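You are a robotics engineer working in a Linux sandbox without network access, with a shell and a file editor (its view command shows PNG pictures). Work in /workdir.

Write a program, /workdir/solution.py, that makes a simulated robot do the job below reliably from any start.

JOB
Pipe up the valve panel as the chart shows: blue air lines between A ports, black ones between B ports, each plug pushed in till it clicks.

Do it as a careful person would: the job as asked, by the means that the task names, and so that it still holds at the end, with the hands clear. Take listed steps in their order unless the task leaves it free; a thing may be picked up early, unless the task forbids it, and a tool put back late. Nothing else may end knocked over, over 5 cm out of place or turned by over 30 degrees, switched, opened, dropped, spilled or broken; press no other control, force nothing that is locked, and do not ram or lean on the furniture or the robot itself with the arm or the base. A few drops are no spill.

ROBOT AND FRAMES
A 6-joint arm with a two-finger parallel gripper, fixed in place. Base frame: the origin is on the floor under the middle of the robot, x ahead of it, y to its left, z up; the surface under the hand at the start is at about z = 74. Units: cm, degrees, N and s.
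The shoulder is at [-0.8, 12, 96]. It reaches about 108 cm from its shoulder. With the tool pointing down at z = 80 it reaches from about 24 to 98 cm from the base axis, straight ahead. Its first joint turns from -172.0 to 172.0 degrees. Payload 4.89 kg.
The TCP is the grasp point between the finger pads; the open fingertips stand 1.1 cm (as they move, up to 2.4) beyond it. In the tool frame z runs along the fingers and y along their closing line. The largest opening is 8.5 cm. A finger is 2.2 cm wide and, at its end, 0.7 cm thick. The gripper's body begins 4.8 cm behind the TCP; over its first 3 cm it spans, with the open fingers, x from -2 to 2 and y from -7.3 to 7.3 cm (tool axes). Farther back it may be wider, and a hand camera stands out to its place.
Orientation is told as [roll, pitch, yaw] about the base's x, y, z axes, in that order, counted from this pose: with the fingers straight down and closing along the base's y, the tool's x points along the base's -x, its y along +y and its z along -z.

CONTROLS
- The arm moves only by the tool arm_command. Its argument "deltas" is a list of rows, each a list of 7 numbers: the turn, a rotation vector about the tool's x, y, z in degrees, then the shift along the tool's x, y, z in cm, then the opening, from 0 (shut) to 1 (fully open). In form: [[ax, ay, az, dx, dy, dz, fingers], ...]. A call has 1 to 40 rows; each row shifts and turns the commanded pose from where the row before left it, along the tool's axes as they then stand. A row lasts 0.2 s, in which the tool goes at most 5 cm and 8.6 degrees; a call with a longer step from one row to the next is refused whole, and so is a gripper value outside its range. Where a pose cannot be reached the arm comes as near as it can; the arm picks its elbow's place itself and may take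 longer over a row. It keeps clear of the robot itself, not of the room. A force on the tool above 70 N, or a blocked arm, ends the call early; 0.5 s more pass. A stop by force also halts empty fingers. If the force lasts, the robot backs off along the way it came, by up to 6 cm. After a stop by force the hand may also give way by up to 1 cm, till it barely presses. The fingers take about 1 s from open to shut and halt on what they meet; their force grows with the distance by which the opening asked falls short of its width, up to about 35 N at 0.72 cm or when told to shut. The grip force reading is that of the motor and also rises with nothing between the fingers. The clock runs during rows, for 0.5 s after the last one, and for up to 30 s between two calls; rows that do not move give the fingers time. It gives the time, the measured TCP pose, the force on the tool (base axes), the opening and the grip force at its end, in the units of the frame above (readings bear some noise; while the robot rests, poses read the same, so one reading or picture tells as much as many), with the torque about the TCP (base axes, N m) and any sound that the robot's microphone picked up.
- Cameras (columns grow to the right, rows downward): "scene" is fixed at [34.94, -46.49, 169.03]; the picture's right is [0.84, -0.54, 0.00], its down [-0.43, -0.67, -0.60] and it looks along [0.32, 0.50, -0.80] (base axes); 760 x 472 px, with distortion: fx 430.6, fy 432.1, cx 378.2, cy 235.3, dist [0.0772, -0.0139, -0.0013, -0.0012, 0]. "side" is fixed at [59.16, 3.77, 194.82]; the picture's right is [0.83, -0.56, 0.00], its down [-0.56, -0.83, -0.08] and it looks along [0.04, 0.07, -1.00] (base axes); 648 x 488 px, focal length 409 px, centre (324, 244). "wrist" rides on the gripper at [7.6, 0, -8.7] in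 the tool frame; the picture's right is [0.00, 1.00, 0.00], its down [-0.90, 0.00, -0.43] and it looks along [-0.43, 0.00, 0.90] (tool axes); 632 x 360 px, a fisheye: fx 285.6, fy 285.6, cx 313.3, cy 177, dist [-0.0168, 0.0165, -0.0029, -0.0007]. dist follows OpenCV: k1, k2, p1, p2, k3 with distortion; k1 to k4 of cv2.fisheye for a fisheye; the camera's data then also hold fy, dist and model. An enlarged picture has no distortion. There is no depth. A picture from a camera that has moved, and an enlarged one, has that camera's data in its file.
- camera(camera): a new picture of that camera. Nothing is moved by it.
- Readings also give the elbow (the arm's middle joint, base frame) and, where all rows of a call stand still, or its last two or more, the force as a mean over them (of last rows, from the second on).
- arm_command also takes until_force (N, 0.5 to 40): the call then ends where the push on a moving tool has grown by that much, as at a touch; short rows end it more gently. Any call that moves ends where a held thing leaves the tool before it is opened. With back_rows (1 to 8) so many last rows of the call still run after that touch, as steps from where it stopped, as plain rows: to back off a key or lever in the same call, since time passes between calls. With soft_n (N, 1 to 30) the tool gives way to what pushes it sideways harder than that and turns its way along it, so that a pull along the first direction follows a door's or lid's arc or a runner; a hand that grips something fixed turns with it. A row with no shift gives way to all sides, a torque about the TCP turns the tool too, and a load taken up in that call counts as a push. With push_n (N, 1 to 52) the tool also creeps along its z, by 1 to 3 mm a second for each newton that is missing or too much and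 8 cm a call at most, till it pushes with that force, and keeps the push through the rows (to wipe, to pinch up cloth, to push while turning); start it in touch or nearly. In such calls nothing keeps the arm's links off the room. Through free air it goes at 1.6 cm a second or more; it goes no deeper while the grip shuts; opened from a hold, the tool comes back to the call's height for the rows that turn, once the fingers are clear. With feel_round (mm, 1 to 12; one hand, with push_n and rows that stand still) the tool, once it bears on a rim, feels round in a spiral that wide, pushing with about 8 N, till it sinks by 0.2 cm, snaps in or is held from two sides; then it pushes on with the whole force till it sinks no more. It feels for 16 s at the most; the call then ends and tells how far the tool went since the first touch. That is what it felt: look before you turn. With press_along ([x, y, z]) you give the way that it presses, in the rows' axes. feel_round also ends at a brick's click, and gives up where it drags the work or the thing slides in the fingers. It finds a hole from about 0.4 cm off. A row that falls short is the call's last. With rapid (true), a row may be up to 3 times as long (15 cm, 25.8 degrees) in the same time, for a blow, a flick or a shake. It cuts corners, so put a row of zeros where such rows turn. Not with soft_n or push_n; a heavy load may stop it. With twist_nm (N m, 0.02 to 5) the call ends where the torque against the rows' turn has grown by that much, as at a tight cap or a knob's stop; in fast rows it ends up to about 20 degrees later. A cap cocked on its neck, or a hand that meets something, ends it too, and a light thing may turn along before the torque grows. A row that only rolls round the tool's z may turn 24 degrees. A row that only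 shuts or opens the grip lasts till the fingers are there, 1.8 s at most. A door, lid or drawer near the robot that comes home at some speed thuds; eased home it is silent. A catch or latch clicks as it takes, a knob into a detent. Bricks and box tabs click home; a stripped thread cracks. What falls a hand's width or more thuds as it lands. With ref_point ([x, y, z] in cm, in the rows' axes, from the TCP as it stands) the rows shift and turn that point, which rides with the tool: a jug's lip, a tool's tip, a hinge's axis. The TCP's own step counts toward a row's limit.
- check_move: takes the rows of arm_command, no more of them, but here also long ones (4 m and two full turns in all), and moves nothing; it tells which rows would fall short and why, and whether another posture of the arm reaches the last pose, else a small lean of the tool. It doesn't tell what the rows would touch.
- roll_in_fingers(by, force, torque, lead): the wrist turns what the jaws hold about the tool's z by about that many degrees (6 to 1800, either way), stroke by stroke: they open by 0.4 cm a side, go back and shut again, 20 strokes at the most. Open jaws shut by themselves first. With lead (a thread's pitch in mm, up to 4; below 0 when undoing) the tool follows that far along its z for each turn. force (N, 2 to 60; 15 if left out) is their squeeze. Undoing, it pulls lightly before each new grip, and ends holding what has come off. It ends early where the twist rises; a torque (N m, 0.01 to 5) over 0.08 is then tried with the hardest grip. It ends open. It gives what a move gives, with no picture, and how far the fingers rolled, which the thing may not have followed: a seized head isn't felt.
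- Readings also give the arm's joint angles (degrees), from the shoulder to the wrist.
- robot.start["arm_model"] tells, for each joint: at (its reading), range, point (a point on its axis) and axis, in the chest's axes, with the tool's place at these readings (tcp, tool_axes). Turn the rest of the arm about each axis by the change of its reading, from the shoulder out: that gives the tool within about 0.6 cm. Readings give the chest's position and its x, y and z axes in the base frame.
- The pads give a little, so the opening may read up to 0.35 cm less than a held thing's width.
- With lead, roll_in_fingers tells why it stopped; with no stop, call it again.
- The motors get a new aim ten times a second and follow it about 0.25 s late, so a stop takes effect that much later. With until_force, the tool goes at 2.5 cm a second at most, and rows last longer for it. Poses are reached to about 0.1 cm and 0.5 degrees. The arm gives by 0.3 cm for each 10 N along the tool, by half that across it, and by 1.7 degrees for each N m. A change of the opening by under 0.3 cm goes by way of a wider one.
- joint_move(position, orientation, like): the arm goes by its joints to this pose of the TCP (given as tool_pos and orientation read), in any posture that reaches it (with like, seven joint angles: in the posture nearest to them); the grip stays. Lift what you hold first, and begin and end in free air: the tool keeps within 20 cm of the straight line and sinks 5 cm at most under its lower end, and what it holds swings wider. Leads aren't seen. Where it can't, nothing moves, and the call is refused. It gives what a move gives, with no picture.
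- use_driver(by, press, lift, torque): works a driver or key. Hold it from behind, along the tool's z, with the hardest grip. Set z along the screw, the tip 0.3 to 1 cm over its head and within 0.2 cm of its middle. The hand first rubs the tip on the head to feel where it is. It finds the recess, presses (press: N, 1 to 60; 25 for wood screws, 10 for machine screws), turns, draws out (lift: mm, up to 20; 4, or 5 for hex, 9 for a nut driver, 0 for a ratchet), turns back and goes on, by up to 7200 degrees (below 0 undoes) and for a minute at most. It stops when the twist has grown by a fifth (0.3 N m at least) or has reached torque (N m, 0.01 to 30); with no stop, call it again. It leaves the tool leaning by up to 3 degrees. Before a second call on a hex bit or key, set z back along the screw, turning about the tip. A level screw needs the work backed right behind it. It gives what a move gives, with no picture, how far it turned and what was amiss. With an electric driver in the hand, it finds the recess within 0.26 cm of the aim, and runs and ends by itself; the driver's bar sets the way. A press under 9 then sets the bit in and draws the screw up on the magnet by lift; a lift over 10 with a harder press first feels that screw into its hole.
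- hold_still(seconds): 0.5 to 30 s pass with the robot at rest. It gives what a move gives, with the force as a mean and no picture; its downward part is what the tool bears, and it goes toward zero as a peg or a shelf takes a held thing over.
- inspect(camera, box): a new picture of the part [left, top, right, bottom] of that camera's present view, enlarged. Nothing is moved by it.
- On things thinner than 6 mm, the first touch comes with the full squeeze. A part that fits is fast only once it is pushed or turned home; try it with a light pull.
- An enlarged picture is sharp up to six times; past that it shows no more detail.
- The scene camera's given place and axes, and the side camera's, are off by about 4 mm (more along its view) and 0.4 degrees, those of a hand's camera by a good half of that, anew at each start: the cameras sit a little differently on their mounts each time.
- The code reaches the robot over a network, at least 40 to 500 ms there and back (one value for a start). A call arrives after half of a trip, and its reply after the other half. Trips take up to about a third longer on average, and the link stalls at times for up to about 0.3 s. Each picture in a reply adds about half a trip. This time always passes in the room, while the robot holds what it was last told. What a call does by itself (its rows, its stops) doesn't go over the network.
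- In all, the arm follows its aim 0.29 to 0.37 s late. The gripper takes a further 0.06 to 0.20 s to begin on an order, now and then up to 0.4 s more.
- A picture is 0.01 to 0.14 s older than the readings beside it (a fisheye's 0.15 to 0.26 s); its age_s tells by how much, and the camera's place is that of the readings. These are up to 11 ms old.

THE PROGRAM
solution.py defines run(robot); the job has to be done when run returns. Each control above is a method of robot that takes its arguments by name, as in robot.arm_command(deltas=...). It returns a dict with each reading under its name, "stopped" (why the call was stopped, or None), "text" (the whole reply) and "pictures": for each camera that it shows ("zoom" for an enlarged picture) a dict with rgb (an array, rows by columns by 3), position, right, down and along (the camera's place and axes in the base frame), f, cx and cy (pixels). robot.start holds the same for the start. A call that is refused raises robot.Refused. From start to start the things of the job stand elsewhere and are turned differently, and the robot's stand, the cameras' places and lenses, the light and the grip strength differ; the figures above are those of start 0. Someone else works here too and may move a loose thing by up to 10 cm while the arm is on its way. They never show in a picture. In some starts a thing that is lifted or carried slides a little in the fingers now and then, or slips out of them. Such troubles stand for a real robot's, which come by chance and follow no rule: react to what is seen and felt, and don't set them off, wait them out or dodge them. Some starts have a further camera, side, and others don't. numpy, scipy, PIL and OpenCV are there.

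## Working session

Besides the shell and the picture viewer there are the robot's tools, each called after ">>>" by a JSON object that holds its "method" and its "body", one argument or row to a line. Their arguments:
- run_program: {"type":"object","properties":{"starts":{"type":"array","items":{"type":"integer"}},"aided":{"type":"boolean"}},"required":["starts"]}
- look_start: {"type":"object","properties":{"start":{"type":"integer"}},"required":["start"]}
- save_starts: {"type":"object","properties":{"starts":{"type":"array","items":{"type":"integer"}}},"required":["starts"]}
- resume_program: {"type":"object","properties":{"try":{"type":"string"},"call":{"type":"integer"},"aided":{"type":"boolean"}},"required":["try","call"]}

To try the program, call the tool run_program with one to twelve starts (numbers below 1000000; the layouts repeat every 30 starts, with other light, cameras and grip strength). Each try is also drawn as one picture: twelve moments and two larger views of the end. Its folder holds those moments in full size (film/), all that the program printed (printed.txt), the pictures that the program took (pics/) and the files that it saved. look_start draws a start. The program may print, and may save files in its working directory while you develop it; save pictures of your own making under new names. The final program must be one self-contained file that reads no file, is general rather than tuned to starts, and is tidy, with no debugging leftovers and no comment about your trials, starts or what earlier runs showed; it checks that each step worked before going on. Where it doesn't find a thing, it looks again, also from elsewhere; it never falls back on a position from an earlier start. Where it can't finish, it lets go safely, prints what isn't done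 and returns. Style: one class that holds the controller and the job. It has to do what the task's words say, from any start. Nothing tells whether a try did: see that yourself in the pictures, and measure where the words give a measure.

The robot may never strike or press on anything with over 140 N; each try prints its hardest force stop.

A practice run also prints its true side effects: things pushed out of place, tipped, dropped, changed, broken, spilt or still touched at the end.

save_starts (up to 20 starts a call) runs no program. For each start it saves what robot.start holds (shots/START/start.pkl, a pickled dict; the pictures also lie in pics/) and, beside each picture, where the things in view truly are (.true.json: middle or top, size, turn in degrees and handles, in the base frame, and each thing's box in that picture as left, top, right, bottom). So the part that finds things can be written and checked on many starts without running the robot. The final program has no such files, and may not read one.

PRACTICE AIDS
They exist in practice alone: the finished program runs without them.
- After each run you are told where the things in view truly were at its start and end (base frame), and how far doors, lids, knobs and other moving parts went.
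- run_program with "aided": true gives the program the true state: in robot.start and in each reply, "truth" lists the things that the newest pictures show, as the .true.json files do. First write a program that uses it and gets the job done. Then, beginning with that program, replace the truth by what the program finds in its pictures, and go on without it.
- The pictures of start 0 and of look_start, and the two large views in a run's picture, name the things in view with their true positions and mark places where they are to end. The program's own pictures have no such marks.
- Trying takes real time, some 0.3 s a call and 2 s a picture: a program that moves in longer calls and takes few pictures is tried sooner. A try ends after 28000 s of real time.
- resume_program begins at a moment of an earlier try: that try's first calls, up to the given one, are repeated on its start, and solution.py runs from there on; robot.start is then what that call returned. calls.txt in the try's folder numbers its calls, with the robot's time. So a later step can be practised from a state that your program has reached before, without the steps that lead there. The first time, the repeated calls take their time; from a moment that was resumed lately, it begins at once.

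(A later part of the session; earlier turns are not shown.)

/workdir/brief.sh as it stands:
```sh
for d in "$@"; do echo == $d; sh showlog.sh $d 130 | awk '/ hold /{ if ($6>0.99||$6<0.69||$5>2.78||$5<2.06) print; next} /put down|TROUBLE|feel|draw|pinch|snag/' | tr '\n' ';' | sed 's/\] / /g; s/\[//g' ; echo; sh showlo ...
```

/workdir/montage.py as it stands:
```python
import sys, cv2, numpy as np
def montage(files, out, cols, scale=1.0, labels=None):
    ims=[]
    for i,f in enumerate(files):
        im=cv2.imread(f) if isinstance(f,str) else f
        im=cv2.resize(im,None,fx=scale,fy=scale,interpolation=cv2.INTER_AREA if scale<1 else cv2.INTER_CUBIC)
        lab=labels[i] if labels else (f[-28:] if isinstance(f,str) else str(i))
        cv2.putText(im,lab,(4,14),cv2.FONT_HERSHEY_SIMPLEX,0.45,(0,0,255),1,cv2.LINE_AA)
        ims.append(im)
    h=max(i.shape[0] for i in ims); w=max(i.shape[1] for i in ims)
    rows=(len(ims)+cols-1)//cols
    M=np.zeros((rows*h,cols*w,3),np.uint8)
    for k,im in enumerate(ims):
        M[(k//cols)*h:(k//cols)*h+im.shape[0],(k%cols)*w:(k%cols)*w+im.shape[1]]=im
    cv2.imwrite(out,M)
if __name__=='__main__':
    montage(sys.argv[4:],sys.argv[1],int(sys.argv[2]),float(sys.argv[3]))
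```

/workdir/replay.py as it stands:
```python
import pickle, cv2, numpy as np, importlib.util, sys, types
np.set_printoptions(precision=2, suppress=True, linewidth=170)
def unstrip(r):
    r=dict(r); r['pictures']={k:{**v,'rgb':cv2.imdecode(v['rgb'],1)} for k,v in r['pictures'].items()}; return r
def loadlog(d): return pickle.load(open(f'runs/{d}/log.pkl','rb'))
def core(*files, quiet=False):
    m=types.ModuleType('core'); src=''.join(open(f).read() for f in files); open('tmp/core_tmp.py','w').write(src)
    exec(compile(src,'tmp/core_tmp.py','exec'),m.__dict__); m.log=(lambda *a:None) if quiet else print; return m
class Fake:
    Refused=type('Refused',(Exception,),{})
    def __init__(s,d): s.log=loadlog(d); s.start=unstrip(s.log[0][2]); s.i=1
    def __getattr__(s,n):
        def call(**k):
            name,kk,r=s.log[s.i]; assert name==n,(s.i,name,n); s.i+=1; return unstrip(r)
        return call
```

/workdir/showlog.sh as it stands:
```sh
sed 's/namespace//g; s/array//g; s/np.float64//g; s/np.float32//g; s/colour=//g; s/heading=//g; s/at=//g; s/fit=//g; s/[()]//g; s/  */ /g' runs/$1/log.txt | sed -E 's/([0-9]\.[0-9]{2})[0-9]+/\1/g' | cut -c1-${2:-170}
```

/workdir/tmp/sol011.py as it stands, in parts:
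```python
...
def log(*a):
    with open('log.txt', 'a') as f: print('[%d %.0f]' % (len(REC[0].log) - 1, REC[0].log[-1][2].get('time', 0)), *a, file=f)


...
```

>>> {"method": "run_program", "body": {
  "starts": [115,65,70,102,66,105,69,79,71,86,77,60]
}}

```text
start 115: the program ran to its end; ended at 903 s after 338 calls; force stops 0; side effects: none; picture: runs/018_start115/film.png
truly, at the start (base frame, cm): blue air line middle [55.5, 62.0, 74.2]; blue air plug middle [70.4, 60.7, 74.6], turned -100.0 degrees; blue air plug middle [63.4, 58.4, 74.6], turned -100.0 degrees; black air line middle [72.3, 41.2, 74.7]; black air plug middle [85.5, 44.2, 74.6], turned -63.0 degrees; black air plug middle [81.2, 38.1, 74.6], turned -63.0 degrees; blue air line middle [60.9, 48.7, 74.2]; blue air plug middle [75.1, 43.9, 74.6], turned -114.0 degrees; blue air plug middle [67.7, 43.4, 74.6], turned -114.0 degrees; black air line middle [72.9, -17.1, 74.7]; black air plug middle [87.7, -15.7, 74.6], turned -92.0 degrees; black air plug middle [81.1, -18.9, 74.6], turned -93.0 degrees; blue air line middle [62.9, -25.9, 74.2]; blue air plug middle [77.9, -25.5, 74.6], turned -94.0 degrees; blue air plug middle [71.1, -28.5, 74.6], turned -94.0 degrees; black air line middle [51.4, -31.7, 74.2]
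truly, at the end (base frame, cm): blue air line middle [51.6, 11.3, 75.5]; blue air plug middle [61.5, 24.5, 77.6], turned -90.0 degrees; blue air plug middle [61.5, 0.0, 77.6], turned -90.0 degrees; black air line middle [50.8, 20.9, 75.7]; black air plug middle [61.5, 29.1, 77.6], turned -89.0 degrees; black air plug middle [61.5, 11.6, 77.6], turned 90.0 degrees; blue air line middle [50.7, 22.3, 75.9]; blue air plug middle [61.5, 32.9, 77.6], turned -90.0 degrees; blue air plug middle [61.5, 15.4, 77.6], turned -90.0 degrees; black air line middle [51.0, -3.8, 76.7]; black air plug middle [61.5, -12.9, 77.6], turned 90.0 degrees; black air plug middle [61.5, 3.9, 77.6], turned -90.0 degrees; blue air line middle [50.7, 0.1, 76.4]; blue air plug middle [61.5, -9.1, 77.6], turned 90.0 degrees; blue air plug middle [61.5, 7.7, 77.6], turned -90.0 degrees; black air line middle [51.8, 8.7, 76.3]
All six air lines are plugged in as the chart shows.

start 65: the program ran to its end; ended at 927 s after 342 calls; force stops 0; side effects: none; picture: runs/018_start65/film.png
truly, at the start (base frame, cm): blue air line middle [49.7, 42.2, 74.2]; blue air plug middle [61.4, 51.6, 74.6], turned -56.0 degrees; blue air plug middle [57.9, 45.1, 74.6], turned -57.0 degrees; black air line middle [56.1, 34.9, 74.2]; black air plug middle [68.1, 43.7, 74.6], turned -59.0 degrees; black air plug middle [64.3, 37.4, 74.6], turned -59.0 degrees; blue air line middle [68.4, 28.4, 74.7]; blue air plug middle [82.4, 29.4, 74.6], turned -78.0 degrees; blue air plug middle [76.7, 24.7, 74.6], turned -78.0 degrees; black air line middle [46.2, -32.3, 74.2]; black air plug middle [60.9, -29.6, 74.6], turned -85.0 degrees; black air plug middle [54.7, -33.7, 74.6], turned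 -85.0 degrees; blue air line middle [64.7, -37.0, 74.2]; blue air plug middle [78.3, -30.8, 74.6], turned -71.0 degrees; blue air plug middle [73.3, -36.2, 74.6], turned -71.0 degrees; black air line middle [53.7, -55.1, 74.2]
truly, at the end (base frame, cm): blue air line middle [46.6, 2.0, 75.7]; blue air plug middle [56.5, 14.5, 77.6], turned -90.0 degrees; blue air plug middle [56.5, -10.0, 77.6], turned -90.0 degrees; black air line middle [45.7, 8.6, 75.6]; black air plug middle [56.5, 19.1, 77.6], turned -89.0 degrees; black air plug middle [56.5, 1.6, 77.6], turned -90.0 degrees; blue air line middle [45.7, 14.6, 75.9]; blue air plug middle [56.5, 22.9, 77.6], turned -89.0 degrees; blue air plug middle [56.5, 5.4, 77.6], turned 90.0 degrees; black air line middle [46.8, -1.5, 76.4]; black air plug middle [56.5, -13.8, 77.6], turned 90.0 degrees; black air plug middle [56.5, 10.7, 77.6], turned -90.0 degrees; blue air line middle [45.6, -10.0, 76.5]; blue air plug middle [56.5, -19.1, 77.5], turned 91.0 degrees; blue air plug middle [56.5, -2.3, 77.6], turned -90.0 degrees; black air line middle [45.6, -15.8, 75.5]
All six air lines are plugged in as the chart shows.

start 70: the program ran to its end; ended at 1013 s after 364 calls; force stops 0; side effects: none; picture: runs/018_start70/film.png
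truly, at the start (base frame, cm): blue air line middle [12.4, 59.5, 74.3]; blue air plug middle [20.9, 71.8, 74.6], turned -39.0 degrees; blue air plug middle [19.4, 64.5, 74.6], turned -39.0 degrees; black air line middle [16.1, 54.9, 74.3]; black air plug middle [30.4, 60.6, 74.6], turned -68.0 degrees; black air plug middle [24.2, 54.6, 74.6], turned -74.0 degrees; blue air line middle [39.4, 60.0, 74.2]; blue air plug middle [45.4, 73.1, 74.6], turned -18.0 degrees; blue air plug middle [46.7, 65.8, 74.6], turned -19.0 degrees; black air line middle [76.9, 16.3, 74.7]; black air plug middle [87.8, 26.4, 74.6], turned -56.0 degrees; black air plug middle [84.3, 19.9, 74.6], turned -56.0 degrees; blue air line middle [72.8, 1.7, 74.2]; blue air plug middle [83.1, 12.6, 74.6], turned -49.0 degrees; blue air plug middle [80.6, 5.7, 74.6], turned -49.0 degrees; black air line middle [78.6, 0.2, 74.2]
truly, at the end (base frame, cm): blue air line middle [42.5, 23.4, 75.4]; blue air plug middle [40.3, 39.5, 77.6], turned -44.0 degrees; blue air plug middle [57.6, 22.3, 77.6], turned -45.0 degrees; black air line middle [34.6, 30.0, 75.9]; black air plug middle [49.4, 30.5, 77.6], turned 135.0 degrees; black air plug middle [37.1, 42.8, 77.6], turned 135.0 degrees; blue air line middle [35.6, 37.5, 76.8]; blue air plug middle [46.7, 33.1, 77.6], turned -45.0 degrees; blue air plug middle [34.4, 45.5, 77.6], turned -45.0 degrees; black air line middle [44.7, 21.6, 77.3]; black air plug middle [60.3, 19.6, 77.6], turned 135.0 degrees; black air plug middle [43.0, 36.9, 77.6], turned -45.0 degrees; blue air line middle [51.1, 13.2, 75.5]; blue air plug middle [52.2, 27.7, 77.6], turned -45.0 degrees; blue air plug middle [64.1, 15.8, 77.6], turned -45.0 degrees; black air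 line middle [52.9, 12.2, 76.4]
All six air lines are plugged in as the chart shows.

start 102: the program ran to its end; ended at 909 s after 316 calls; force stops 0; side effects: none; picture: runs/018_start102/film.png
truly, at the start (base frame, cm): blue air line middle [74.1, 53.8, 74.2]; blue air plug middle [89.0, 51.4, 74.6], turned -103.0 degrees; blue air plug middle [81.6, 49.6, 74.6], turned -110.0 degrees; black air line middle [64.3, 51.8, 74.3]; black air plug middle [76.2, 44.6, 74.6], turned -132.0 degrees; black air plug middle [71.4, 45.2, 74.6], turned -126.0 degrees; blue air line middle [61.3, 40.9, 74.2]; blue air plug middle [75.9, 37.7, 74.6], turned -108.0 degrees; blue air plug middle [68.7, 36.3, 74.6], turned -108.0 degrees; black air line middle [66.8, -22.6, 74.7]; black air plug middle [81.7, -23.0, 74.6], turned -100.0 degrees; black air plug middle [74.7, -25.3, 74.6], turned -101.0 degrees; blue air line middle [58.9, -26.5, 74.2]; blue air plug middle [73.6, -29.4, 74.6], turned -107.0 degrees; blue air plug middle [66.4, -30.9, 74.6], turned -107.0 degrees; black air line middle [75.4, -38.8, 74.2]
truly, at the end (base frame, cm): blue air line middle [50.6, 17.6, 75.6]; blue air plug middle [61.5, 27.9, 77.6], turned -90.0 degrees; blue air plug middle [61.5, 10.4, 77.6], turned -90.0 degrees; black air line middle [50.7, 13.9, 75.4]; black air plug middle [61.5, 24.1, 77.6], turned -90.0 degrees; black air plug middle [61.5, 6.6, 77.6], turned -90.0 degrees; blue air line middle [52.1, 8.2, 75.5]; blue air plug middle [61.5, -5.0, 77.6], turned -90.0 degrees; blue air plug middle [61.5, 19.5, 77.6], turned 90.0 degrees; black air line middle [51.5, 2.8, 75.7]; black air plug middle [61.5, 15.7, 77.6], turned -90.0 degrees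; black air plug middle [61.4, -8.8, 77.6], turned -90.0 degrees; blue air line middle [50.7, -4.9, 76.3]; blue air plug middle [61.4, -14.1, 77.6], turned 90.0 degrees; blue air plug middle [61.4, 2.7, 77.6], turned -90.0 degrees; black air line middle [50.8, -8.7, 76.5]
All six air lines are plugged in as the chart shows.

start 66: the program ran to its end; ended at 1677 s after 557 calls; force stops 0; side effects: none; picture: runs/018_start66/film.png
truly, at the start (base frame, cm): blue air line middle [7.0, 74.4, 74.2]; blue air plug middle [19.7, 82.3, 74.6], turned -63.0 degrees; blue air plug middle [15.5, 76.3, 74.6], turned -63.0 degrees; black air line middle [12.4, 65.3, 74.2]; black air plug middle [23.3, 75.5, 74.6], turned -52.0 degrees; black air plug middle [20.3, 68.8, 74.6], turned -53.0 degrees; blue air line middle [27.0, 62.9, 74.2]; blue air plug middle [35.7, 75.1, 74.6], turned -41.0 degrees; blue air plug middle [34.1, 67.9, 74.6], turned -41.0 degrees; black air line middle [72.9, 26.6, 74.2]; black air plug middle [78.9, 40.3, 74.6], turned -39.0 degrees; black air plug middle [77.5, 33.1, 74.6], turned -39.0 degrees; blue air line middle [78.6, 12.7, 74.2]; blue air plug middle [79.9, 27.6, 74.6], turned -10.0 degrees; blue air plug middle [82.1, 20.5, 74.6], turned -7.0 degrees; black air line middle [70.8, 4.2, 74.4]
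truly, at the end (base frame, cm): blue air line middle [34.9, 32.5, 75.4]; blue air plug middle [50.6, 29.3, 77.6], turned -45.0 degrees; blue air plug middle [33.2, 46.7, 77.6], turned 135.0 degrees; black air line middle [29.8, 35.0, 75.4]; black air plug middle [30.0, 49.9, 77.6], turned -45.0 degrees; black air plug middle [42.4, 37.5, 77.6], turned -45.0 degrees; blue air line middle [24.7, 40.3, 75.8]; blue air plug middle [39.7, 40.2, 77.6], turned -45.0 degrees; blue air plug middle [27.3, 52.6, 77.6], turned 135.0 degrees; black air line middle [38.6, 28.0, 77.2]; black air plug middle [35.9, 44.0, 77.6], turned 136.0 degrees; black air plug middle [53.2, 26.6, 77.6], turned -45.0 degrees; blue air line middle [43.8, 22.2, 76.3]; blue air plug middle [57.0, 22.9, 77.6], turned 135.0 degrees; blue air plug middle [45.1, 34.8, 77.6], turned -45.0 degrees; black air line middle [49.2, 17.4, 76.2]
Setback: a line was caught, or slipped, as it was lifted.
All six air lines are plugged in as the chart shows.

start 105: the program ran to its end; ended at 906 s after 348 calls; force stops 0; side effects: none; picture: runs/018_start105/film.png
truly, at the start (base frame, cm): blue air line middle [65.9, 51.6, 74.2]; blue air plug middle [80.8, 53.5, 74.6], turned -89.0 degrees; blue air plug middle [74.3, 49.7, 74.6], turned -88.0 degrees; black air line middle [57.2, 46.2, 74.6]; black air plug middle [71.1, 42.5, 74.6], turned 79.0 degrees; black air plug middle [64.8, 42.3, 74.6], turned 58.0 degrees; blue air line middle [68.7, 34.1, 74.2]; blue air plug middle [82.7, 37.6, 74.6], turned -69.0 degrees; blue air plug middle [77.8, 32.0, 74.6], turned -69.0 degrees; black air line middle [51.3, -21.5, 74.2]; black air plug middle [65.5, -26.2, 74.6], turned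 -114.0 degrees; black air plug middle [58.2, -26.8, 74.6], turned -114.0 degrees; blue air line middle [51.7, -32.4, 74.2]; blue air plug middle [66.7, -31.4, 74.6], turned -91.0 degrees; blue air plug middle [60.1, -34.7, 74.6], turned -91.0 degrees; black air line middle [67.1, -32.0, 74.3]
truly, at the end (base frame, cm): blue air line middle [46.6, 6.3, 75.7]; blue air plug middle [56.5, 19.5, 77.6], turned -90.0 degrees; blue air plug middle [56.5, -5.0, 77.6], turned -90.0 degrees; black air line middle [45.8, 17.0, 75.7]; black air plug middle [56.5, 6.6, 77.6], turned 90.0 degrees; black air plug middle [56.5, 24.1, 77.6], turned 90.0 degrees; blue air line middle [45.9, 18.3, 76.3]; blue air plug middle [56.5, 27.9, 77.6], turned -90.0 degrees; blue air plug middle [56.5, 10.4, 77.6], turned 90.0 degrees; black air line middle [45.7, -8.7, 76.4]; black air plug middle [56.5, -17.9, 77.6], turned 90.0 degrees; black air plug middle [56.5, -1.1, 77.6], turned -90.0 degrees; blue air line middle [45.7, -4.9, 76.4]; blue air plug middle [56.5, -14.1, 77.6], turned 90.0 degrees; blue air plug middle [56.5, 2.7, 77.6], turned -90.0 degrees; black air line middle [46.9, 2.5, 76.3]
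All six air lines are plugged in as the chart shows.

start 69: the program ran to its end; ended at 1123 s after 356 calls; force stops 0; side effects: none; picture: runs/018_start69/film.png
truly, at the start (base frame, cm): blue air line middle [52.8, 57.5, 74.3]; blue air plug middle [67.7, 59.3, 74.7], turned -89.0 degrees; blue air plug middle [61.3, 55.6, 74.6], turned -88.0 degrees; black air line middle [70.7, 57.1, 74.2]; black air plug middle [84.7, 51.6, 74.6], turned -117.0 degrees; black air plug middle [77.3, 51.5, 74.6], turned -117.0 degrees; blue air line middle [74.5, 39.4, 74.2]; blue air plug middle [89.4, 39.5, 74.6], turned -92.0 degrees; blue air plug middle [82.8, 36.2, 74.6], turned -92.0 degrees; black air line middle [66.7, -18.6, 74.2]; black air plug middle [81.7, -19.0, 74.6], turned -103.0 degrees; black air plug middle [74.6, -20.9, 74.6], turned -103.0 degrees; blue air line middle [52.3, -25.3, 74.2]; blue air plug middle [67.0, -27.9, 74.6], turned -105.0 degrees; blue air plug middle [59.8, -29.6, 74.6], turned -105.0 degrees; black air line middle [59.9, -30.4, 74.3]
truly, at the end (base frame, cm): blue air line middle [51.6, 11.4, 75.4]; blue air plug middle [61.5, 24.5, 77.6], turned -90.0 degrees; blue air plug middle [61.5, 0.0, 77.6], turned -90.0 degrees; black air line middle [50.6, 19.1, 75.5]; black air plug middle [61.5, 29.1, 77.6], turned -90.0 degrees; black air plug middle [61.5, 11.6, 77.6], turned -90.0 degrees; blue air line middle [50.8, 24.7, 76.2]; blue air plug middle [61.5, 32.9, 77.6], turned -89.0 degrees; blue air plug middle [61.5, 15.4, 77.6], turned 90.0 degrees; black air line middle [52.3, -4.8, 76.5]; black air plug middle [61.5, 3.9, 77.6], turned 91.0 degrees; black air plug middle [61.5, -12.9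, 77.6], turned 90.0 degrees; blue air line middle [50.9, 0.5, 76.3]; blue air plug middle [61.4, -9.1, 77.6], turned 90.0 degrees; blue air plug middle [61.5, 7.7, 77.6], turned -90.0 degrees; black air line middle [51.7, 8.8, 76.4]
All six air lines are plugged in as the chart shows.

start 79: the program ran to its end; ended at 816 s after 326 calls; force stops 0; side effects: none; picture: runs/018_start79/film.png
truly, at the start (base frame, cm): blue air line middle [48.9, 43.3, 74.2]; blue air plug middle [63.4, 47.2, 74.6], turned -80.0 degrees; blue air plug middle [57.6, 42.6, 74.6], turned -80.0 degrees; black air line middle [59.6, 35.5, 74.4]; black air plug middle [74.4, 36.9, 74.6], turned -97.0 degrees; black air plug middle [67.9, 34.7, 74.7], turned -80.0 degrees; blue air line middle [60.3, 32.5, 74.4]; blue air plug middle [74.0, 26.3, 74.6], turned -120.0 degrees; blue air plug middle [66.5, 26.5, 74.6], turned -121.0 degrees; black air line middle [67.8, -34.4, 74.5]; black air plug middle [81.4, -29.9, 74.6], turned -68.0 degrees; black air plug middle [76.7, -35.6, 74.6], turned -68.0 degrees; blue air line middle [52.5, -38.0, 74.2]; blue air plug middle [67.2, -40.4, 74.6], turned -105.0 degrees; blue air plug middle [60.1, -42.1, 74.6], turned -105.0 degrees; black air line middle [62.8, -50.6, 74.2]
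truly, at the end (base frame, cm): blue air line middle [46.6, -3.7, 75.3]; blue air plug middle [56.5, 9.5, 77.6], turned -90.0 degrees; blue air plug middle [56.5, -15.0, 77.6], turned -90.0 degrees; black air line middle [46.1, 7.3, 75.7]; black air plug middle [56.5, -3.4, 77.6], turned -90.0 degrees; black air plug middle [56.5, 14.1, 77.6], turned 90.0 degrees; blue air line middle [45.6, 7.6, 75.9]; blue air plug middle [56.5, 17.9, 77.6], turned -90.0 degrees; blue air plug middle [56.5, 0.4, 77.6], turned -90.0 degrees; black air line middle [45.5, -19.3, 76.6]; black air plug middle [56.5, -27.9, 77.6], turned 90.0 degrees; black air plug middle [56.5, -11.1, 77.6], turned -90.0 degrees; blue air line middle [45.7, -14.9, 76.2]; blue air plug middle [56.5, -24.1, 77.5], turned 90.0 degrees; blue air plug middle [56.5, -7.3, 77.6], turned -90.0 degrees; black air line middle [46.8, -6.5, 78.0]
All six air lines are plugged in as the chart shows.

start 71: the program ran to its end; ended at 875 s after 317 calls; force stops 0; side effects: none; picture: runs/018_start71/film.png
truly, at the start (base frame, cm): blue air line middle [16.7, 72.8, 74.2]; blue air plug middle [25.1, 85.2, 74.6], turned -40.0 degrees; blue air plug middle [23.6, 77.9, 74.6], turned -40.0 degrees; black air line middle [28.1, 68.8, 74.3]; black air plug middle [41.5, 75.2, 74.6], turned -71.0 degrees; black air plug middle [36.7, 69.8, 74.6], turned -70.0 degrees; blue air line middle [20.9, 64.0, 74.4]; blue air plug middle [29.3, 77.0, 74.6], turned -39.0 degrees; blue air plug middle [26.8, 69.2, 74.8], turned -31.0 degrees; black air line middle [61.4, 8.6, 74.2]; black air plug middle [70.8, 20.2, 74.6], turned -45.0 degrees; black air plug middle [68.8, 13.1, 74.6], turned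 -45.0 degrees; blue air line middle [68.4, 5.1, 74.3]; blue air plug middle [76.2, 18.0, 74.6], turned -38.0 degrees; blue air plug middle [75.7, 10.2, 74.7], turned -40.0 degrees; black air line middle [77.1, 11.5, 74.2]
truly, at the end (base frame, cm): blue air line middle [35.6, 30.4, 75.3]; blue air plug middle [33.2, 46.7, 77.6], turned -45.0 degrees; blue air plug middle [50.6, 29.3, 77.6], turned -45.0 degrees; black air line middle [29.1, 35.5, 76.3]; black air plug middle [30.0, 49.9, 77.6], turned -45.0 degrees; black air plug middle [42.4, 37.5, 77.6], turned 135.0 degrees; blue air line middle [24.9, 40.0, 75.6]; blue air plug middle [39.7, 40.2, 77.6], turned -45.0 degrees; blue air plug middle [27.3, 52.6, 77.6], turned 135.0 degrees; black air line middle [37.5, 28.7, 76.5]; black air plug middle [53.2, 26.6, 77.6], turned 135.0 degrees; black air plug middle [35.9, 44.0, 77.6], turned -45.0 degrees; blue air line middle [44.1, 20.3, 75.5]; blue air plug middle [45.1, 34.8, 77.6], turned -45.0 degrees; blue air plug middle [57.0, 22.9, 77.6], turned -45.0 degrees; black air line middle [45.5, 19.1, 76.5]
All six air lines are plugged in as the chart shows.

start 86: the program ran to its end; ended at 1946 s after 705 calls; force stops 0; side effects: none; picture: runs/018_start86/film.png
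truly, at the start (base frame, cm): blue air line middle [55.4, 63.9, 74.4]; blue air plug middle [70.3, 61.6, 74.7], turned -101.0 degrees; blue air plug middle [62.7, 59.1, 74.7], turned -105.0 degrees; black air line middle [65.7, 59.3, 74.2]; black air plug middle [79.4, 53.5, 74.6], turned -118.0 degrees; black air plug middle [72.1, 53.5, 74.6], turned -118.0 degrees; blue air line middle [53.0, 45.7, 74.2]; blue air plug middle [67.9, 47.6, 74.6], turned -88.0 degrees; blue air plug middle [61.5, 43.9, 74.6], turned -88.0 degrees; black air line middle [71.9, -7.8, 76.4]; black air plug middle [83.8, -14.4, 74.7], turned -116.0 degrees; black air plug middle [76.3, -14.9, 74.6], turned -113.0 degrees; blue air line middle [51.0, -16.9, 74.2]; blue air plug middle [64.8, -22.8, 74.6], turned -119.0 degrees; blue air plug middle [57.4, -22.8, 74.6], turned -119.0 degrees; black air line middle [58.9, -32.2, 74.2]
truly, at the end (base frame, cm): blue air line middle [47.3, 30.6, 79.2]; blue air plug middle [56.5, 20.4, 77.6], turned -90.0 degrees; blue air plug middle [56.5, 37.9, 77.6], turned 90.0 degrees; black air line middle [45.6, 23.9, 75.6]; black air plug middle [56.5, 34.1, 77.6], turned -90.0 degrees; black air plug middle [56.5, 16.6, 77.6], turned -90.0 degrees; blue air line middle [46.7, 16.6, 75.3]; blue air plug middle [56.5, 29.5, 77.6], turned -90.0 degrees; blue air plug middle [56.5, 5.0, 77.6], turned -90.0 degrees; black air line middle [46.9, 14.2, 77.6]; black air plug middle [56.5, 1.2, 77.6], turned 90.0 degrees; black air plug middle [56.5, 25.7, 77.6], turned -90.0 degrees; blue air line middle [45.7, 4.6, 76.0]; blue air plug middle [56.4, -4.1, 77.6], turned 89.0 degrees; blue air plug middle [56.5, 12.7, 77.6], turned -90.0 degrees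; black air line middle [45.4, 1.3, 76.3]
Setback: something lay in the fingers' way to a hose.
Setback: something lay in the fingers' way to a hose.
Setback: something lay in the fingers' way to a hose.
Setback: something lay in the fingers' way to a hose.
Setback: something lay in the fingers' way to a hose.
All six air lines are plugged in as the chart shows.

start 77: the program ran to its end; ended at 903 s after 355 calls; force stops 0; side effects: none; picture: runs/018_start77/film.png
truly, at the start (base frame, cm): blue air line middle [54.6, 40.0, 74.2]; blue air plug middle [67.9, 46.8, 74.6], turned -68.0 degrees; blue air plug middle [63.2, 41.2, 74.6], turned -68.0 degrees; black air line middle [52.1, 32.6, 74.2]; black air plug middle [66.8, 35.5, 74.6], turned -84.0 degrees; black air plug middle [60.7, 31.4, 74.6], turned -84.0 degrees; blue air line middle [69.7, 24.8, 74.2]; blue air plug middle [83.9, 28.9, 74.6], turned -73.0 degrees; blue air plug middle [78.7, 23.7, 74.6], turned -73.0 degrees; black air line middle [56.9, -37.5, 74.2]; black air plug middle [71.6, -34.7, 74.6], turned -85.0 degrees; black air plug middle [65.5, -38.7, 74.6], turned -85.0 degrees; blue air line middle [70.7, -44.2, 74.2]; blue air plug middle [83.2, -35.9, 74.6], turned -62.0 degrees; blue air plug middle [79.1, -42.0, 74.6], turned -62.0 degrees; black air line middle [58.9, -58.9, 74.2]
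truly, at the end (base frame, cm): blue air line middle [46.8, -4.0, 75.4]; blue air plug middle [56.5, 9.5, 77.6], turned -90.0 degrees; blue air plug middle [56.5, -15.0, 77.6], turned -90.0 degrees; black air line middle [45.7, 3.8, 75.5]; black air plug middle [56.5, 14.1, 77.6], turned -90.0 degrees; black air plug middle [56.5, -3.4, 77.6], turned -90.0 degrees; blue air line middle [45.5, 8.2, 75.6]; blue air plug middle [56.5, 17.9, 77.6], turned -90.0 degrees; blue air plug middle [56.5, 0.4, 77.6], turned -90.0 degrees; black air line middle [46.8, -6.3, 76.1]; black air plug middle [56.5, -18.8, 77.6], turned 90.0 degrees; black air plug middle [56.5, 5.7, 77.6], turned -90.0 degrees; blue air line middle [46.1, -17.7, 75.5]; blue air plug middle [56.5, -7.3, 77.6], turned 90.0 degrees; blue air plug middle [56.5, -24.1, 77.6], turned 91.0 degrees; black air line middle [45.5, -20.9, 75.6]
All six air lines are plugged in as the chart shows.

start 60: the program ran to its end; ended at 902 s after 324 calls; force stops 0; side effects: none; picture: runs/018_start60/film.png
truly, at the start (base frame, cm): blue air line middle [56.8, 63.8, 74.2]; blue air plug middle [70.8, 58.5, 74.6], turned -116.0 degrees; blue air plug middle [63.4, 58.2, 74.6], turned -116.0 degrees; black air line middle [66.7, 47.2, 74.2]; black air plug middle [80.7, 52.5, 74.6], turned -75.0 degrees; black air plug middle [75.4, 47.4, 74.6], turned -75.0 degrees; blue air line middle [78.9, 42.5, 74.2]; blue air plug middle [93.7, 45.1, 74.6], turned -85.0 degrees; blue air plug middle [87.5, 41.1, 74.6], turned -85.0 degrees; black air line middle [71.5, -18.8, 74.2]; black air plug middle [85.9, -22.6, 74.6], turned -124.0 degrees; black air plug middle [78.5, -22.0, 74.6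], turned -124.0 degrees; blue air line middle [69.5, -27.0, 74.2]; blue air plug middle [84.5, -27.3, 74.6], turned -97.0 degrees; blue air plug middle [77.6, -30.1, 74.6], turned -97.0 degrees; black air line middle [61.0, -34.2, 74.2]
truly, at the end (base frame, cm): blue air line middle [56.6, 11.4, 75.4]; blue air plug middle [66.5, 24.5, 77.6], turned -90.0 degrees; blue air plug middle [66.5, 0.0, 77.6], turned -90.0 degrees; black air line middle [55.6, 19.0, 75.6]; black air plug middle [66.5, 29.1, 77.6], turned -90.0 degrees; black air plug middle [66.5, 11.6, 77.6], turned -90.0 degrees; blue air line middle [56.0, 23.7, 76.4]; blue air plug middle [66.5, 32.9, 77.6], turned -90.0 degrees; blue air plug middle [66.5, 15.4, 77.6], turned 90.0 degrees; black air line middle [55.8, -6.6, 75.7]; black air plug middle [66.5, 3.9, 77.6], turned -90.0 degrees; black air plug middle [66.5, -12.9, 77.6], turned -90.0 degrees; blue air line middle [55.7, 0.1, 76.4]; blue air plug middle [66.5, -9.1, 77.6], turned 90.0 degrees; blue air plug middle [66.5, 7.7, 77.6], turned -90.0 degrees; black air line middle [56.8, 8.9, 76.7]
All six air lines are plugged in as the chart shows.
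```

```bash
cd /workdir && sed -i 's/put down|TROUBLE|feel|draw|pinch|snag/put down|TROUBLE|feel|draw|pinch|snag|aside/; s/sh showlog.sh $d 130 | awk/sh showlog.sh $d 70 | awk/' brief.sh && sh brief.sh $(ls runs | grep ^018) | cut -c1-2500
```

```text
== 018_start102
178 500 aside;
0.95/0.01 0.97/0.01 0.95/0.01 0.96/0.01 0.96/0.03 0.95/0.01 0.99/0.07 0.96/0.01 0.95/0.01 1.00/0.07 1.00/0.13 0.95/0.01 
== 018_start105
97 0 draw in cost=1.51, grasp=-18.97, 8.65, 76.57, 89. , 0. ], alon;103 258 pinch -18.97 8.65 76.57 89. 0.  -18.9 8.67 76.56 0.28  ;139 343 pinch 15.63 30.83 76.57 -9. 0.  15.59 31. 76.56 0.29  0;139 343 aside;
0.91/-0.02 0.93/-0.02 0.89/-0.02 0.91/-0.02 0.90/-0.00 0.92/-0.00 0.95/0.01 0.95/-0.00 0.94/-0.00 0.97/0.01 0.96/0.03 0.97/0.03 
== 018_start115
76 181 pinch  17.34 32.58 76.57 -17. 0.  17.42 32.62 76.61 0.29 ;76 181 aside;299 790 aside;
0.86/-0.06 0.88/-0.04 0.90/-0.02 0.86/-0.06 0.89/-0.02 0.88/-0.04 0.92/-0.00 0.92/-0.00 0.93/-0.00 0.93/-0.00 0.94/-0.00 0.94/-0.00 
== 018_start60
121 317 pinch 16.81 34.44 76.57 3. 0.  16.99 34.32 76.56 0.28 -;
0.88/-0.04 0.90/-0.04 0.89/-0.02 0.88/-0.04 0.90/-0.02 0.91/-0.02 0.88/-0.04 0.91/-0.02 0.89/-0.02 0.92/-0.02 0.92/-0.00 0.94/-0.00 
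== 018_start65
127 322 pinch  18.2 28.93 76.57 -19.01 0.  18.23 28.99 76.48 0.3;127 322 aside;
0.79/-0.08 0.81/-0.12 0.78/-0.10 0.78/-0.12 0.79/-0.10 0.78/-0.12 0.82/-0.08 0.82/-0.10 0.86/-0.08 0.85/-0.06 0.89/-0.04 0.87/-0.06 
== 018_start66
38 0 hold 1.86 2.84 0.97;38 0 put down -8. 8. 76.57 0. 0. ];81 0 hold 2.04 3.34 1.29;81 0 put down -8. 14. 76.57 -0. 0. ];99 0 hold 2.14 3.46 1.31;99 0 put down -8. 6. 76.57 0. 0. ];117 0 hold 2.06 3.32 1.26;123 363 feel {'None'} -2.95 14.51 79.47 -8.12 0.13 -0.88];124 367 put down -8. 14. 76.57 -0. 0. ];143 0 hold 2.12 3.52 1.4;143 0 put down -8. 8. 76.57 0. 0. ];161 0 hold 2.04 3.32 1.28;161 0 put down -8. 14. 76.57 -0. 0. ];169 0 draw in cost=0.60, grasp=-13.14, 10.81, 76.57, 39. , 0. ], al;175 487 pinch -13.14 10.81 76.57 39. 0.  -12.97 10.64 76.58 0.31;197 550 feel {'snap', 'None'} -1.7 14.47 79.61 -7.87 -1.11 1.99];319 900 pinch  -3.47 -46.04 76.57 -22. 0.   -3.54 -45.77 76.6  0;344 0 hold 1.82 2.80 0.98;344 0 put down  -8. -16. 76.57 0. 0. ];366 0 put down  -8. -24. 76.57 0. 0. ];434 1299 snag stopped in row 4: the held thing left the tool; the co;436 1302 TROUBLE a line was caught, or slipped, as it was lifted;498 1482 pinch  7.2 -32.6 76.57 8. 0.   7.4 -32.46 76.61 0.26  ;498 1482 aside;
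0.94/0.01 0.94/0.01 0.92/0.01 0.94/0.01 0.97/0.05 0.93/-0.00 0.93/0.01 0.91/-0.00 0.92/0.01 0.94/0.01 0.94/0.01 0.94/-0.00 
== 018_start69
127 371 pinch 19.65 30.19 76.57 -9. 0.  19.69 30.14 76.58 0.29 ;127 371 aside;299 927 pinch  -1.02 -31.46 76.57 1. 0.   -1.02 -31.48 76.53 0.2;
0.92/-0.00 0.94/-0.00 0.93/-0.00 0.89/-0.02 0.92/-0.00 0.89/-0.02 0.90/-0.02 0.91/-0.04 0.92/-0.00 0.91/-0.02 0.98/0.05 0.93/-0.02 
== 018_start70
127 319 pinch 19.81 32.12 76.57 10. 0.  20.01 32.19 76.49 0.34 ;127 319 aside;154 0 hold 1.92 3.04 1.12;154 0 put down -8. 24. 76.57 0. 0. ];326 896 aside;
0.87/-0.02 0.89/-0.02 0.96/0.05 0.91/-0.02 0.91/-0.00 0.91/-0.02 0.91/-0.00 0.93/-0.02 0.93/-0.00 0.93/-0.02 0.95/0.01 0.99/0.03 
== 018_start71

0.95/0.03 0.97/0.01 0.95/0.01 0.96/0.01 0.94/0.01 0.94/-0.00 0.98/0.05 0.98/0.03 0.99/0.05 0.97/0.03 0.97/0.05 1.00/0.05 
== 018_start77
281 688 pinch  17.1 -39.51 76.57 28. 0.   17.31 -39.34 76.6  0.2;320 0 draw in cost=0.34, grasp=-21.46, -18.65, 76.57, -31. , 0. ], ;326 835 pinch -21.46 -18.65 76.57 -31. 0.  -21.43 -18.74 76.49 0;
0.90/-0.00 0.94/-0.00 0.93/0.01 0.92/-0.00 0.94/0.01 0.92/-0.00 0.89/-0.00 0.88/-0.04 0.87/-0.04 0.88/-0.02 0.86/-0.04 0.89/-0.04 
== 018_start79
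284 701 aside;
0.83/-0.06 0.86/-0.06 0.85/-0.04 0.84/-0.06 0.86/-0.04 0.85/-0.06 0.82/-0.06 0.83/-0.08 0.83/-0.06 0.85/-0.06 0.89/-0.02 0.85/-0.06 
== 018_start86
37 0 hold 1.6 2.6 1.0;37 0 put down -10. -2. 76.57 -0. 0. ];103 277 pinch  -2.83 46.24 76.57 -12. 0.  -2.71 46.19 76.6  0.32;149 0 hold 1.90 2.82 0.91;149 0 put down -8. 20. 76.57 -0. 0. ];232 0 hold 1.96 2.94 0.98;232 0 put down -8. 24. 76.57 0. 0. ];250 0 hold 2.14 3.36 1.21;250 0 put down -8. 30. 76.57 -0. 0. ];268 0 hold 2.26 3.34 1.07;274 754 feel {'None'} -2.91 23.06 79.58 -7.79 0.04 -0.1 ];275 758 put down -8. 24. 76.57 0. 0. ];293 0 hold 2.18 3.44 1.25;293 0 put down -8. 30. 76.57 -0. 0. ];312 0 hold 2.4 3.34 0.94;312 0 put down -8. 24. 76.57 0. 0. ];320 0 draw in cost=0.86, grasp=-16.4 , 24.54, 76.57, 34. , 0. ], al;326 865 pinch -16.4 24.54 76.57 34. 0.  -16.33 24.5 76.55 0.27 ;343 0 hold 2.18 3.32 1.14;348 937 feel {'None'} -2.76 22.95 79.44 -7.84 0.13 -0.09];349 941 put down -8. 32. 76.57 -0. 0. ];494 1316 aside;511 0 draw in cost=1.30, grasp=-12.84, -3.03, 76.57, -80. , 0. ], a;517 1406 pinch -12.84 -3.03 76.57 -80. 0.  -12.7 -3.09 76.66 0.2;536 0 hold 1.48 2.0 0.52;536 0 put down  -8. -12. 76.57 0. 0. ];544 0 draw in cost=9.88, grasp=-14.48, -2.49, 76.57, -55. , 0. ], a;548 1490 TROUBLE something lay in the fingers' way to a hose;553 0 draw in cost=15.18, grasp=-14.44, -2.49, 76.57, -52. , 0. ], ;557 1516 TROUBLE something lay in the fingers' way to a hose;562 0 draw in cost=15.66, grasp=-10.9 , -7.3 , 76.57, -55.01, 0. ],;566 1541 TROUBLE something lay in the fingers' way to a hose;571 0 draw in cost=7.97, grasp=-12.85, -3.01, 76.57, -48. , 0. ], a;577 1570 pinch -12.85 -3.01 76.57 -48. 0.  -12.87 -2.98 76.57 0.;584 0 draw in cost=0.82, grasp=-12.4 , -10.38, 76.57, 82. , 0. ], a;590 1614 pinch -12.4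 -10.38 76.57 82. 0.  -12.36 -10.38 76.58 0.;597 0 draw in cost=0.76, grasp=-14.08, -8.84, 76.57, -77. , 0. ], a;601 1652 TROUBLE something lay in the fingers' way to a hose;606 0 draw in cost=7.9, grasp=-13.21, -10.25, 76.57, -90. , 0. ], a;612 1684 pinch -13.21 -10.25 76.57 -90. 0.  -13.31 -10.34 76.58 ;619 0 draw in cost=7.78, grasp=-14.42, -7.28, 76.57, -65. , 0. ], a;623 1722 TROUBLE something lay in the fingers' way to a hose;628 0 draw in cost=9.42, grasp=-15.32, 9.5 , 76.57, 42. , 0. ], alo;634 1752 pinch -15.32 9.5 76.57 42. 0.  -15.24 9.5 76.56 0.28  ;641 0 draw in cost=1.29, grasp= -8.77, -11.2 , 76.57, 63. , 0. ], a;647 1791 pinch  -8.77 -11.2 76.57 63. 0.   -8.66 -11.2 76.58 0.2;654 0 draw in cost=3.69, grasp=-18.3 , -3.09, 76.57, -70. , 0. ], a;660 1834 pinch -18.3 -3.09 76.57 -70. 0.  -18.38 -3.13 76.57 0.2;676 0 hold 1.74 2.34 0.59
0.92/-0.00 0.94/-0.00 0.92/-0.00 0.94/-0.00 0.92/-0.00 0.93/-0.00 0.94/0.01 0.96/0.01 0.93/-0.00 0.97/0.03 0.99/0.05 0.96/0.01 
```

```bash
cd /workdir && sh showlog.sh 018_start66 150 | awk -F'[][ ]' '$2<=205' | grep -v "trace\|clutter\| pull\| pre \|options\|match\|chart\|calib"; python3 - <<'EOF'
from replay import *
import os
for d in sorted(os.listdir('runs')):
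    if d[:3] in('017','018') and os.path.exists(f'runs/{d}/log.pkl'):
        L=loadlog(d); g=[r['grasp_force'] for n,k,r in L if 'gripper_width' in r and 1.0<r['gripper_width']<1.55 and r['grasp_force']>5]
        print(d[4:],np.round(np.median(g),1),end='; ')
EOF
```

```text
[25 0] line 2, 8 8 [-6.67, 1, 8, [-18., 16.], 4.24, -1, 2, [-16. , -13.5]]
[27 0] pick 0, [ 7.32, 48.02], -19.0, 1.0 [ 6.66 48.24 76.57 -19. 0. ]
[32 71] shut 1.42 [ 6.69 48.22 76.53] [ 0.06 0.08 -0.07]
[32 71] top [ 6.62 48.2 137.9 0. -40. ]
[36 113] laid [-18. 16.] [-12.7 16. 115.9 0. 0. ] 1.17
[38 0] hold 1.86 2.84 0.97
[38 0] put down [-8. 8. 76.57 0. 0. ]
[48 0] line 2, 8 8 [-5.87, 1, 8, [-22., 16.], 4.24, -1, 2, [-16. , -13.5]]
[50 0] pick 0, [-14.55, 19.36], 65.0, 1.0 [-14.84 18.72 76.57 65. 0. ]
[55 162] shut 1.4 [-14.78 18.79 76.55] [ 0.11 -0.11 0.32]
[55 162] top [-14.96 18.65 137.9 0. 0. ]
[59 200] laid [-22. 16.] [-16.7 16. 115.9 0. 6. ] 1.4
[61 0] hold 1.66 2.52 0.85
[64 212] push {'snap', 'None'} [ -1.68 -10.04 79.53] [-0.71 -0.42 -0.7 ] True
[72 0] mate 8 [[-22.45, 12.01], 67.0, 0.93]
[72 0] costs 0.30 5.53
[74 0] pick 0, [-22.42, 12.15], 67.0, 1.0 [-22.69 11.5 76.57 67. 0. ]
[78 244] shut 1.41 [-22.71 11.41 76.6 ] [-0.03 0.04 0.04]
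[81 0] hold 2.04 3.34 1.29
[81 0] put down [-8. 14. 76.57 -0. 0. ]
[89 0] mate 8 [[-6.82, 14.17], 26.0, 0.95]
[89 0] costs 0.22 0.48
[91 0] pick 0, [-7.04, 14.26], 31.0, 0.99 [-7.64 13.9 76.57 31. 0. ]
[96 287] shut 1.39 [-7.56 13.91 76.54] [-0.09 0.21 0.1 ]
[99 0] hold 2.14 3.46 1.31
[99 0] put down [-8. 6. 76.57 0. 0. ]
[107 0] mate 8 [[-7.12, 6.02], 5.0, 0.91]
[107 0] costs 0.41 0.65
[109 0] pick 0, [-7.38, 5.92], 3.0, 1.0 [-8.08 5.89 76.57 3. 0. ]
[114 330] shut 1.4 [-7.99 5.89 76.52] [0.08 0.26 0.23]
[117 0] hold 2.06 3.32 1.26
[122 345] push {'None'} [-2.98 14.4 79.36] [-1.63 -0.07 -1. ] True
[123 363] feel {'None'} [-2.95 14.51 79.47] [-8.12 0.13 -0.88]
[124 367] put down [-8. 14. 76.57 -0. 0. ]
[132 0] mate 8 [[-6.53, 14.38], 22.0, 0.94]
[132 0] costs 7.26 0.47
[134 0] pick 0, [-6.69, 14.51], 27.0, 0.99 [-7.32 14.19 76.57 27. 0. ]
[140 405] shut 1.39 [-7.26 14.18 76.55] [-0.1 -0.03 -0.04]
[143 0] hold 2.12 3.52 1.4
[143 0] put down [-8. 8. 76.57 0. 0. ]
[151 0] mate 8 [[-6.82, 8.34], 12.0, 0.90]
[151 0] costs 0.46 0.77
[153 0] pick 0, [-7.17, 8.14], 9.0, 0.99 [-7.86 8.03 76.57 9. 0. ]
[158 447] shut 1.37 [-7.88 8.08 76.58] [ 0.04 -0.01 0.14]
[161 0] hold 2.04 3.32 1.28
[161 0] put down [-8. 14. 76.57 -0. 0. ]
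[169 0] mate 8 [[-6.84, 14.19], 23.0, 0.96]
[169 0] costs 14.18 0.60
[169 0] draw in cost=0.60, grasp=[-13.14, 10.81, 76.57, 39. , 0. ], along=35.0, 39.00 -17.99 15.98 11.89 80.00
[175 487] pinch [-13.14 10.81 76.57 39. 0. ] [-12.97 10.64 76.58] 0.31 [ 0.06 -0.29 0.12] 41.6
[182 0] mate 8 [[-16.61, 17.56], 68.0, 0.98]
[182 0] costs 0.05 0.73
[184 0] pick 0, [-16.65, 17.57], 68.0, 1.0 [-16.91 16.92 76.57 68. 0. ]
[189 531] shut 1.41 [-16.9 16.93 76.54] [-0.09 -0.3 -0.04]
[192 0] hold 1.66 2.5 0.83
[196 545] push {'None'} [-3.06 14.59 79.34] [-2.4 0.42 -0.1 ] True
[197 550] feel {'snap', 'None'} [-1.7 14.47 79.61] [-7.87 -1.11 1.99]
start31 30.8; start34 25.8; start52 29.8; start57 41.8; start58 42.8; start59 20.8; start72 22.8; start75 26.8; start84 22.8; start85 41.8; start102 25.7; start105 30.8; start115 34.8; start60 34.8; start65 30.8; start66 41.8; start69 35.8; start70 28.9; start71 34.8; start77 26.9; start79 36.8; start86 20.8; 
```

```bash
cd /workdir && python3 - <<'EOF'
from replay import *
from montage import montage
ims=[];labs=[]
for d,idx in (('018_start66',(38,61,81,99,117,143,161,192)),('018_start86',(37,149,232,250,268,293,343,536))):
    L=loadlog(d)
    for i in idx:
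        r=unstrip(L[i][2]); im=r['pictures']['zoom']['rgb'][...,::-1].copy(); ims.append(cv2.convertScaleAbs(im,alpha=1.4)); labs.append(f'{d[-2:]} {i} w={L[i-1][2]["gripper_width"]}')
montage(ims,'tmp/m.png',8,0.36,labs)
ims=[];labs=[]
for n in (72,89,107,132,151,169,182):
    im=cv2.imread('runs/018_start66/plan_%04d.png'%n); ims.append(im[400:900,450:1100]); labs.append(str(n))
montage(ims,'tmp/m2.png',4,0.65,labs)
a,b=cv2.imread('tmp/m.png'),cv2.imread('tmp/m2.png'); w=max(a.shape[1],b.shape[1])
cv2.imwrite('tmp/m.png',np.vstack([np.pad(x,((0,0),(0,w-x.shape[1]),(0,0))) for x in (a,b)]))
EOF
```

```text
(no output)
```

View /workdir/tmp/m.png

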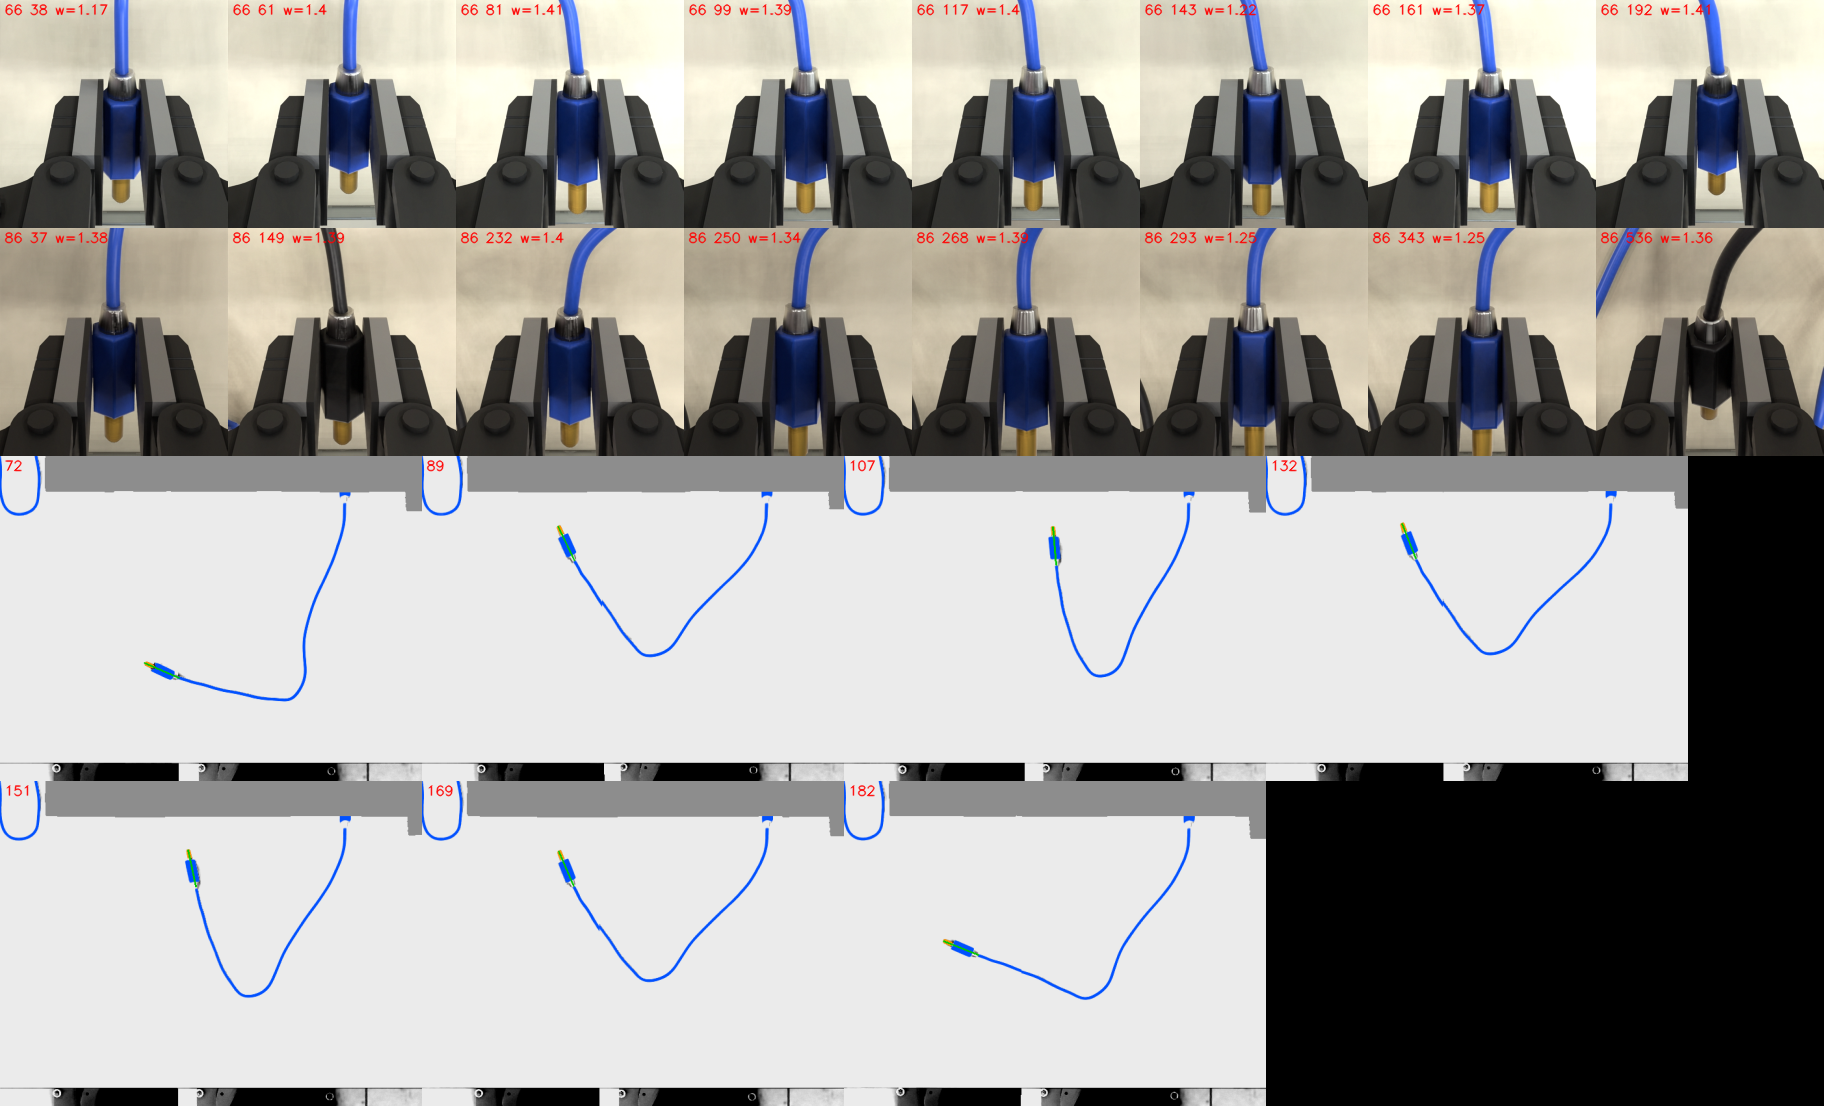

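```bash
cd /workdir && python3 - <<'EOF'
from replay import *
from montage import montage
ims=[];labs=[]
for d,idx in (('018_start66',(27,50,74,91,109,134,153,184)),('018_start86',None)):
    L=loadlog(d)
    if idx is None:
        idx=[i for i in range(200,380) if L[i][0]=='inspect' and L[i][1]['box']==[200,0,430,200]]
    for i in idx:
        r=unstrip(L[i][2]); im=r['pictures']['zoom']['rgb'][...,::-1].copy(); ims.append(im[130:430,196:436]); labs.append(f'{d[-2:]} {i}')
montage(ims,'tmp/m.png',8,0.95,labs)
L=loadlog('018_start66')
for i in range(91,100): r=L[i][2]; print(i,L[i][0],len(L[i][1].get('deltas',[])),r.get('tool_pos'),r.get('force'),r.get('torque'),r.get('gripper_width'),r.get('grasp_force'),r.get('heard'))
EOF
```

```text
91 inspect 0 None None None None None None
92 arm_command 6 [28.75, 41.66, 80.9] [0.2, 0.0, -0.9] [0.0, 0.02, 0.0] 2.71 0.1 None
93 arm_command 12 [28.84, 41.68, 76.46] [-0.1, -0.1, 0.2] [-0.01, -0.03, 0.0] 2.71 0.0 None
94 arm_command 2 [28.85, 41.68, 76.48] [0.6, -0.7, -0.5] [0.02, 0.01, 0.0] 2.71 0.1 None
95 arm_command 2 [28.98, 41.64, 76.48] [1.0, 0.2, 0.0] [0.0, 0.01, 0.0] 2.71 0.1 None
96 arm_command 2 [28.97, 41.64, 76.48] [0.6, 0.3, 0.0] [0.01, -0.02, -0.01] 1.39 41.9 None
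97 arm_command 5 [31.02, 40.42, 85.8] [0.1, 0.3, 0.1] [0.02, 0.01, 0.01] 1.39 41.9 None
98 arm_command 11 [27.67, 41.35, 80.43] [0.4, 0.3, -1.4] [0.01, -0.02, 0.0] 1.39 41.5 None
99 inspect 0 None None None None None None
```

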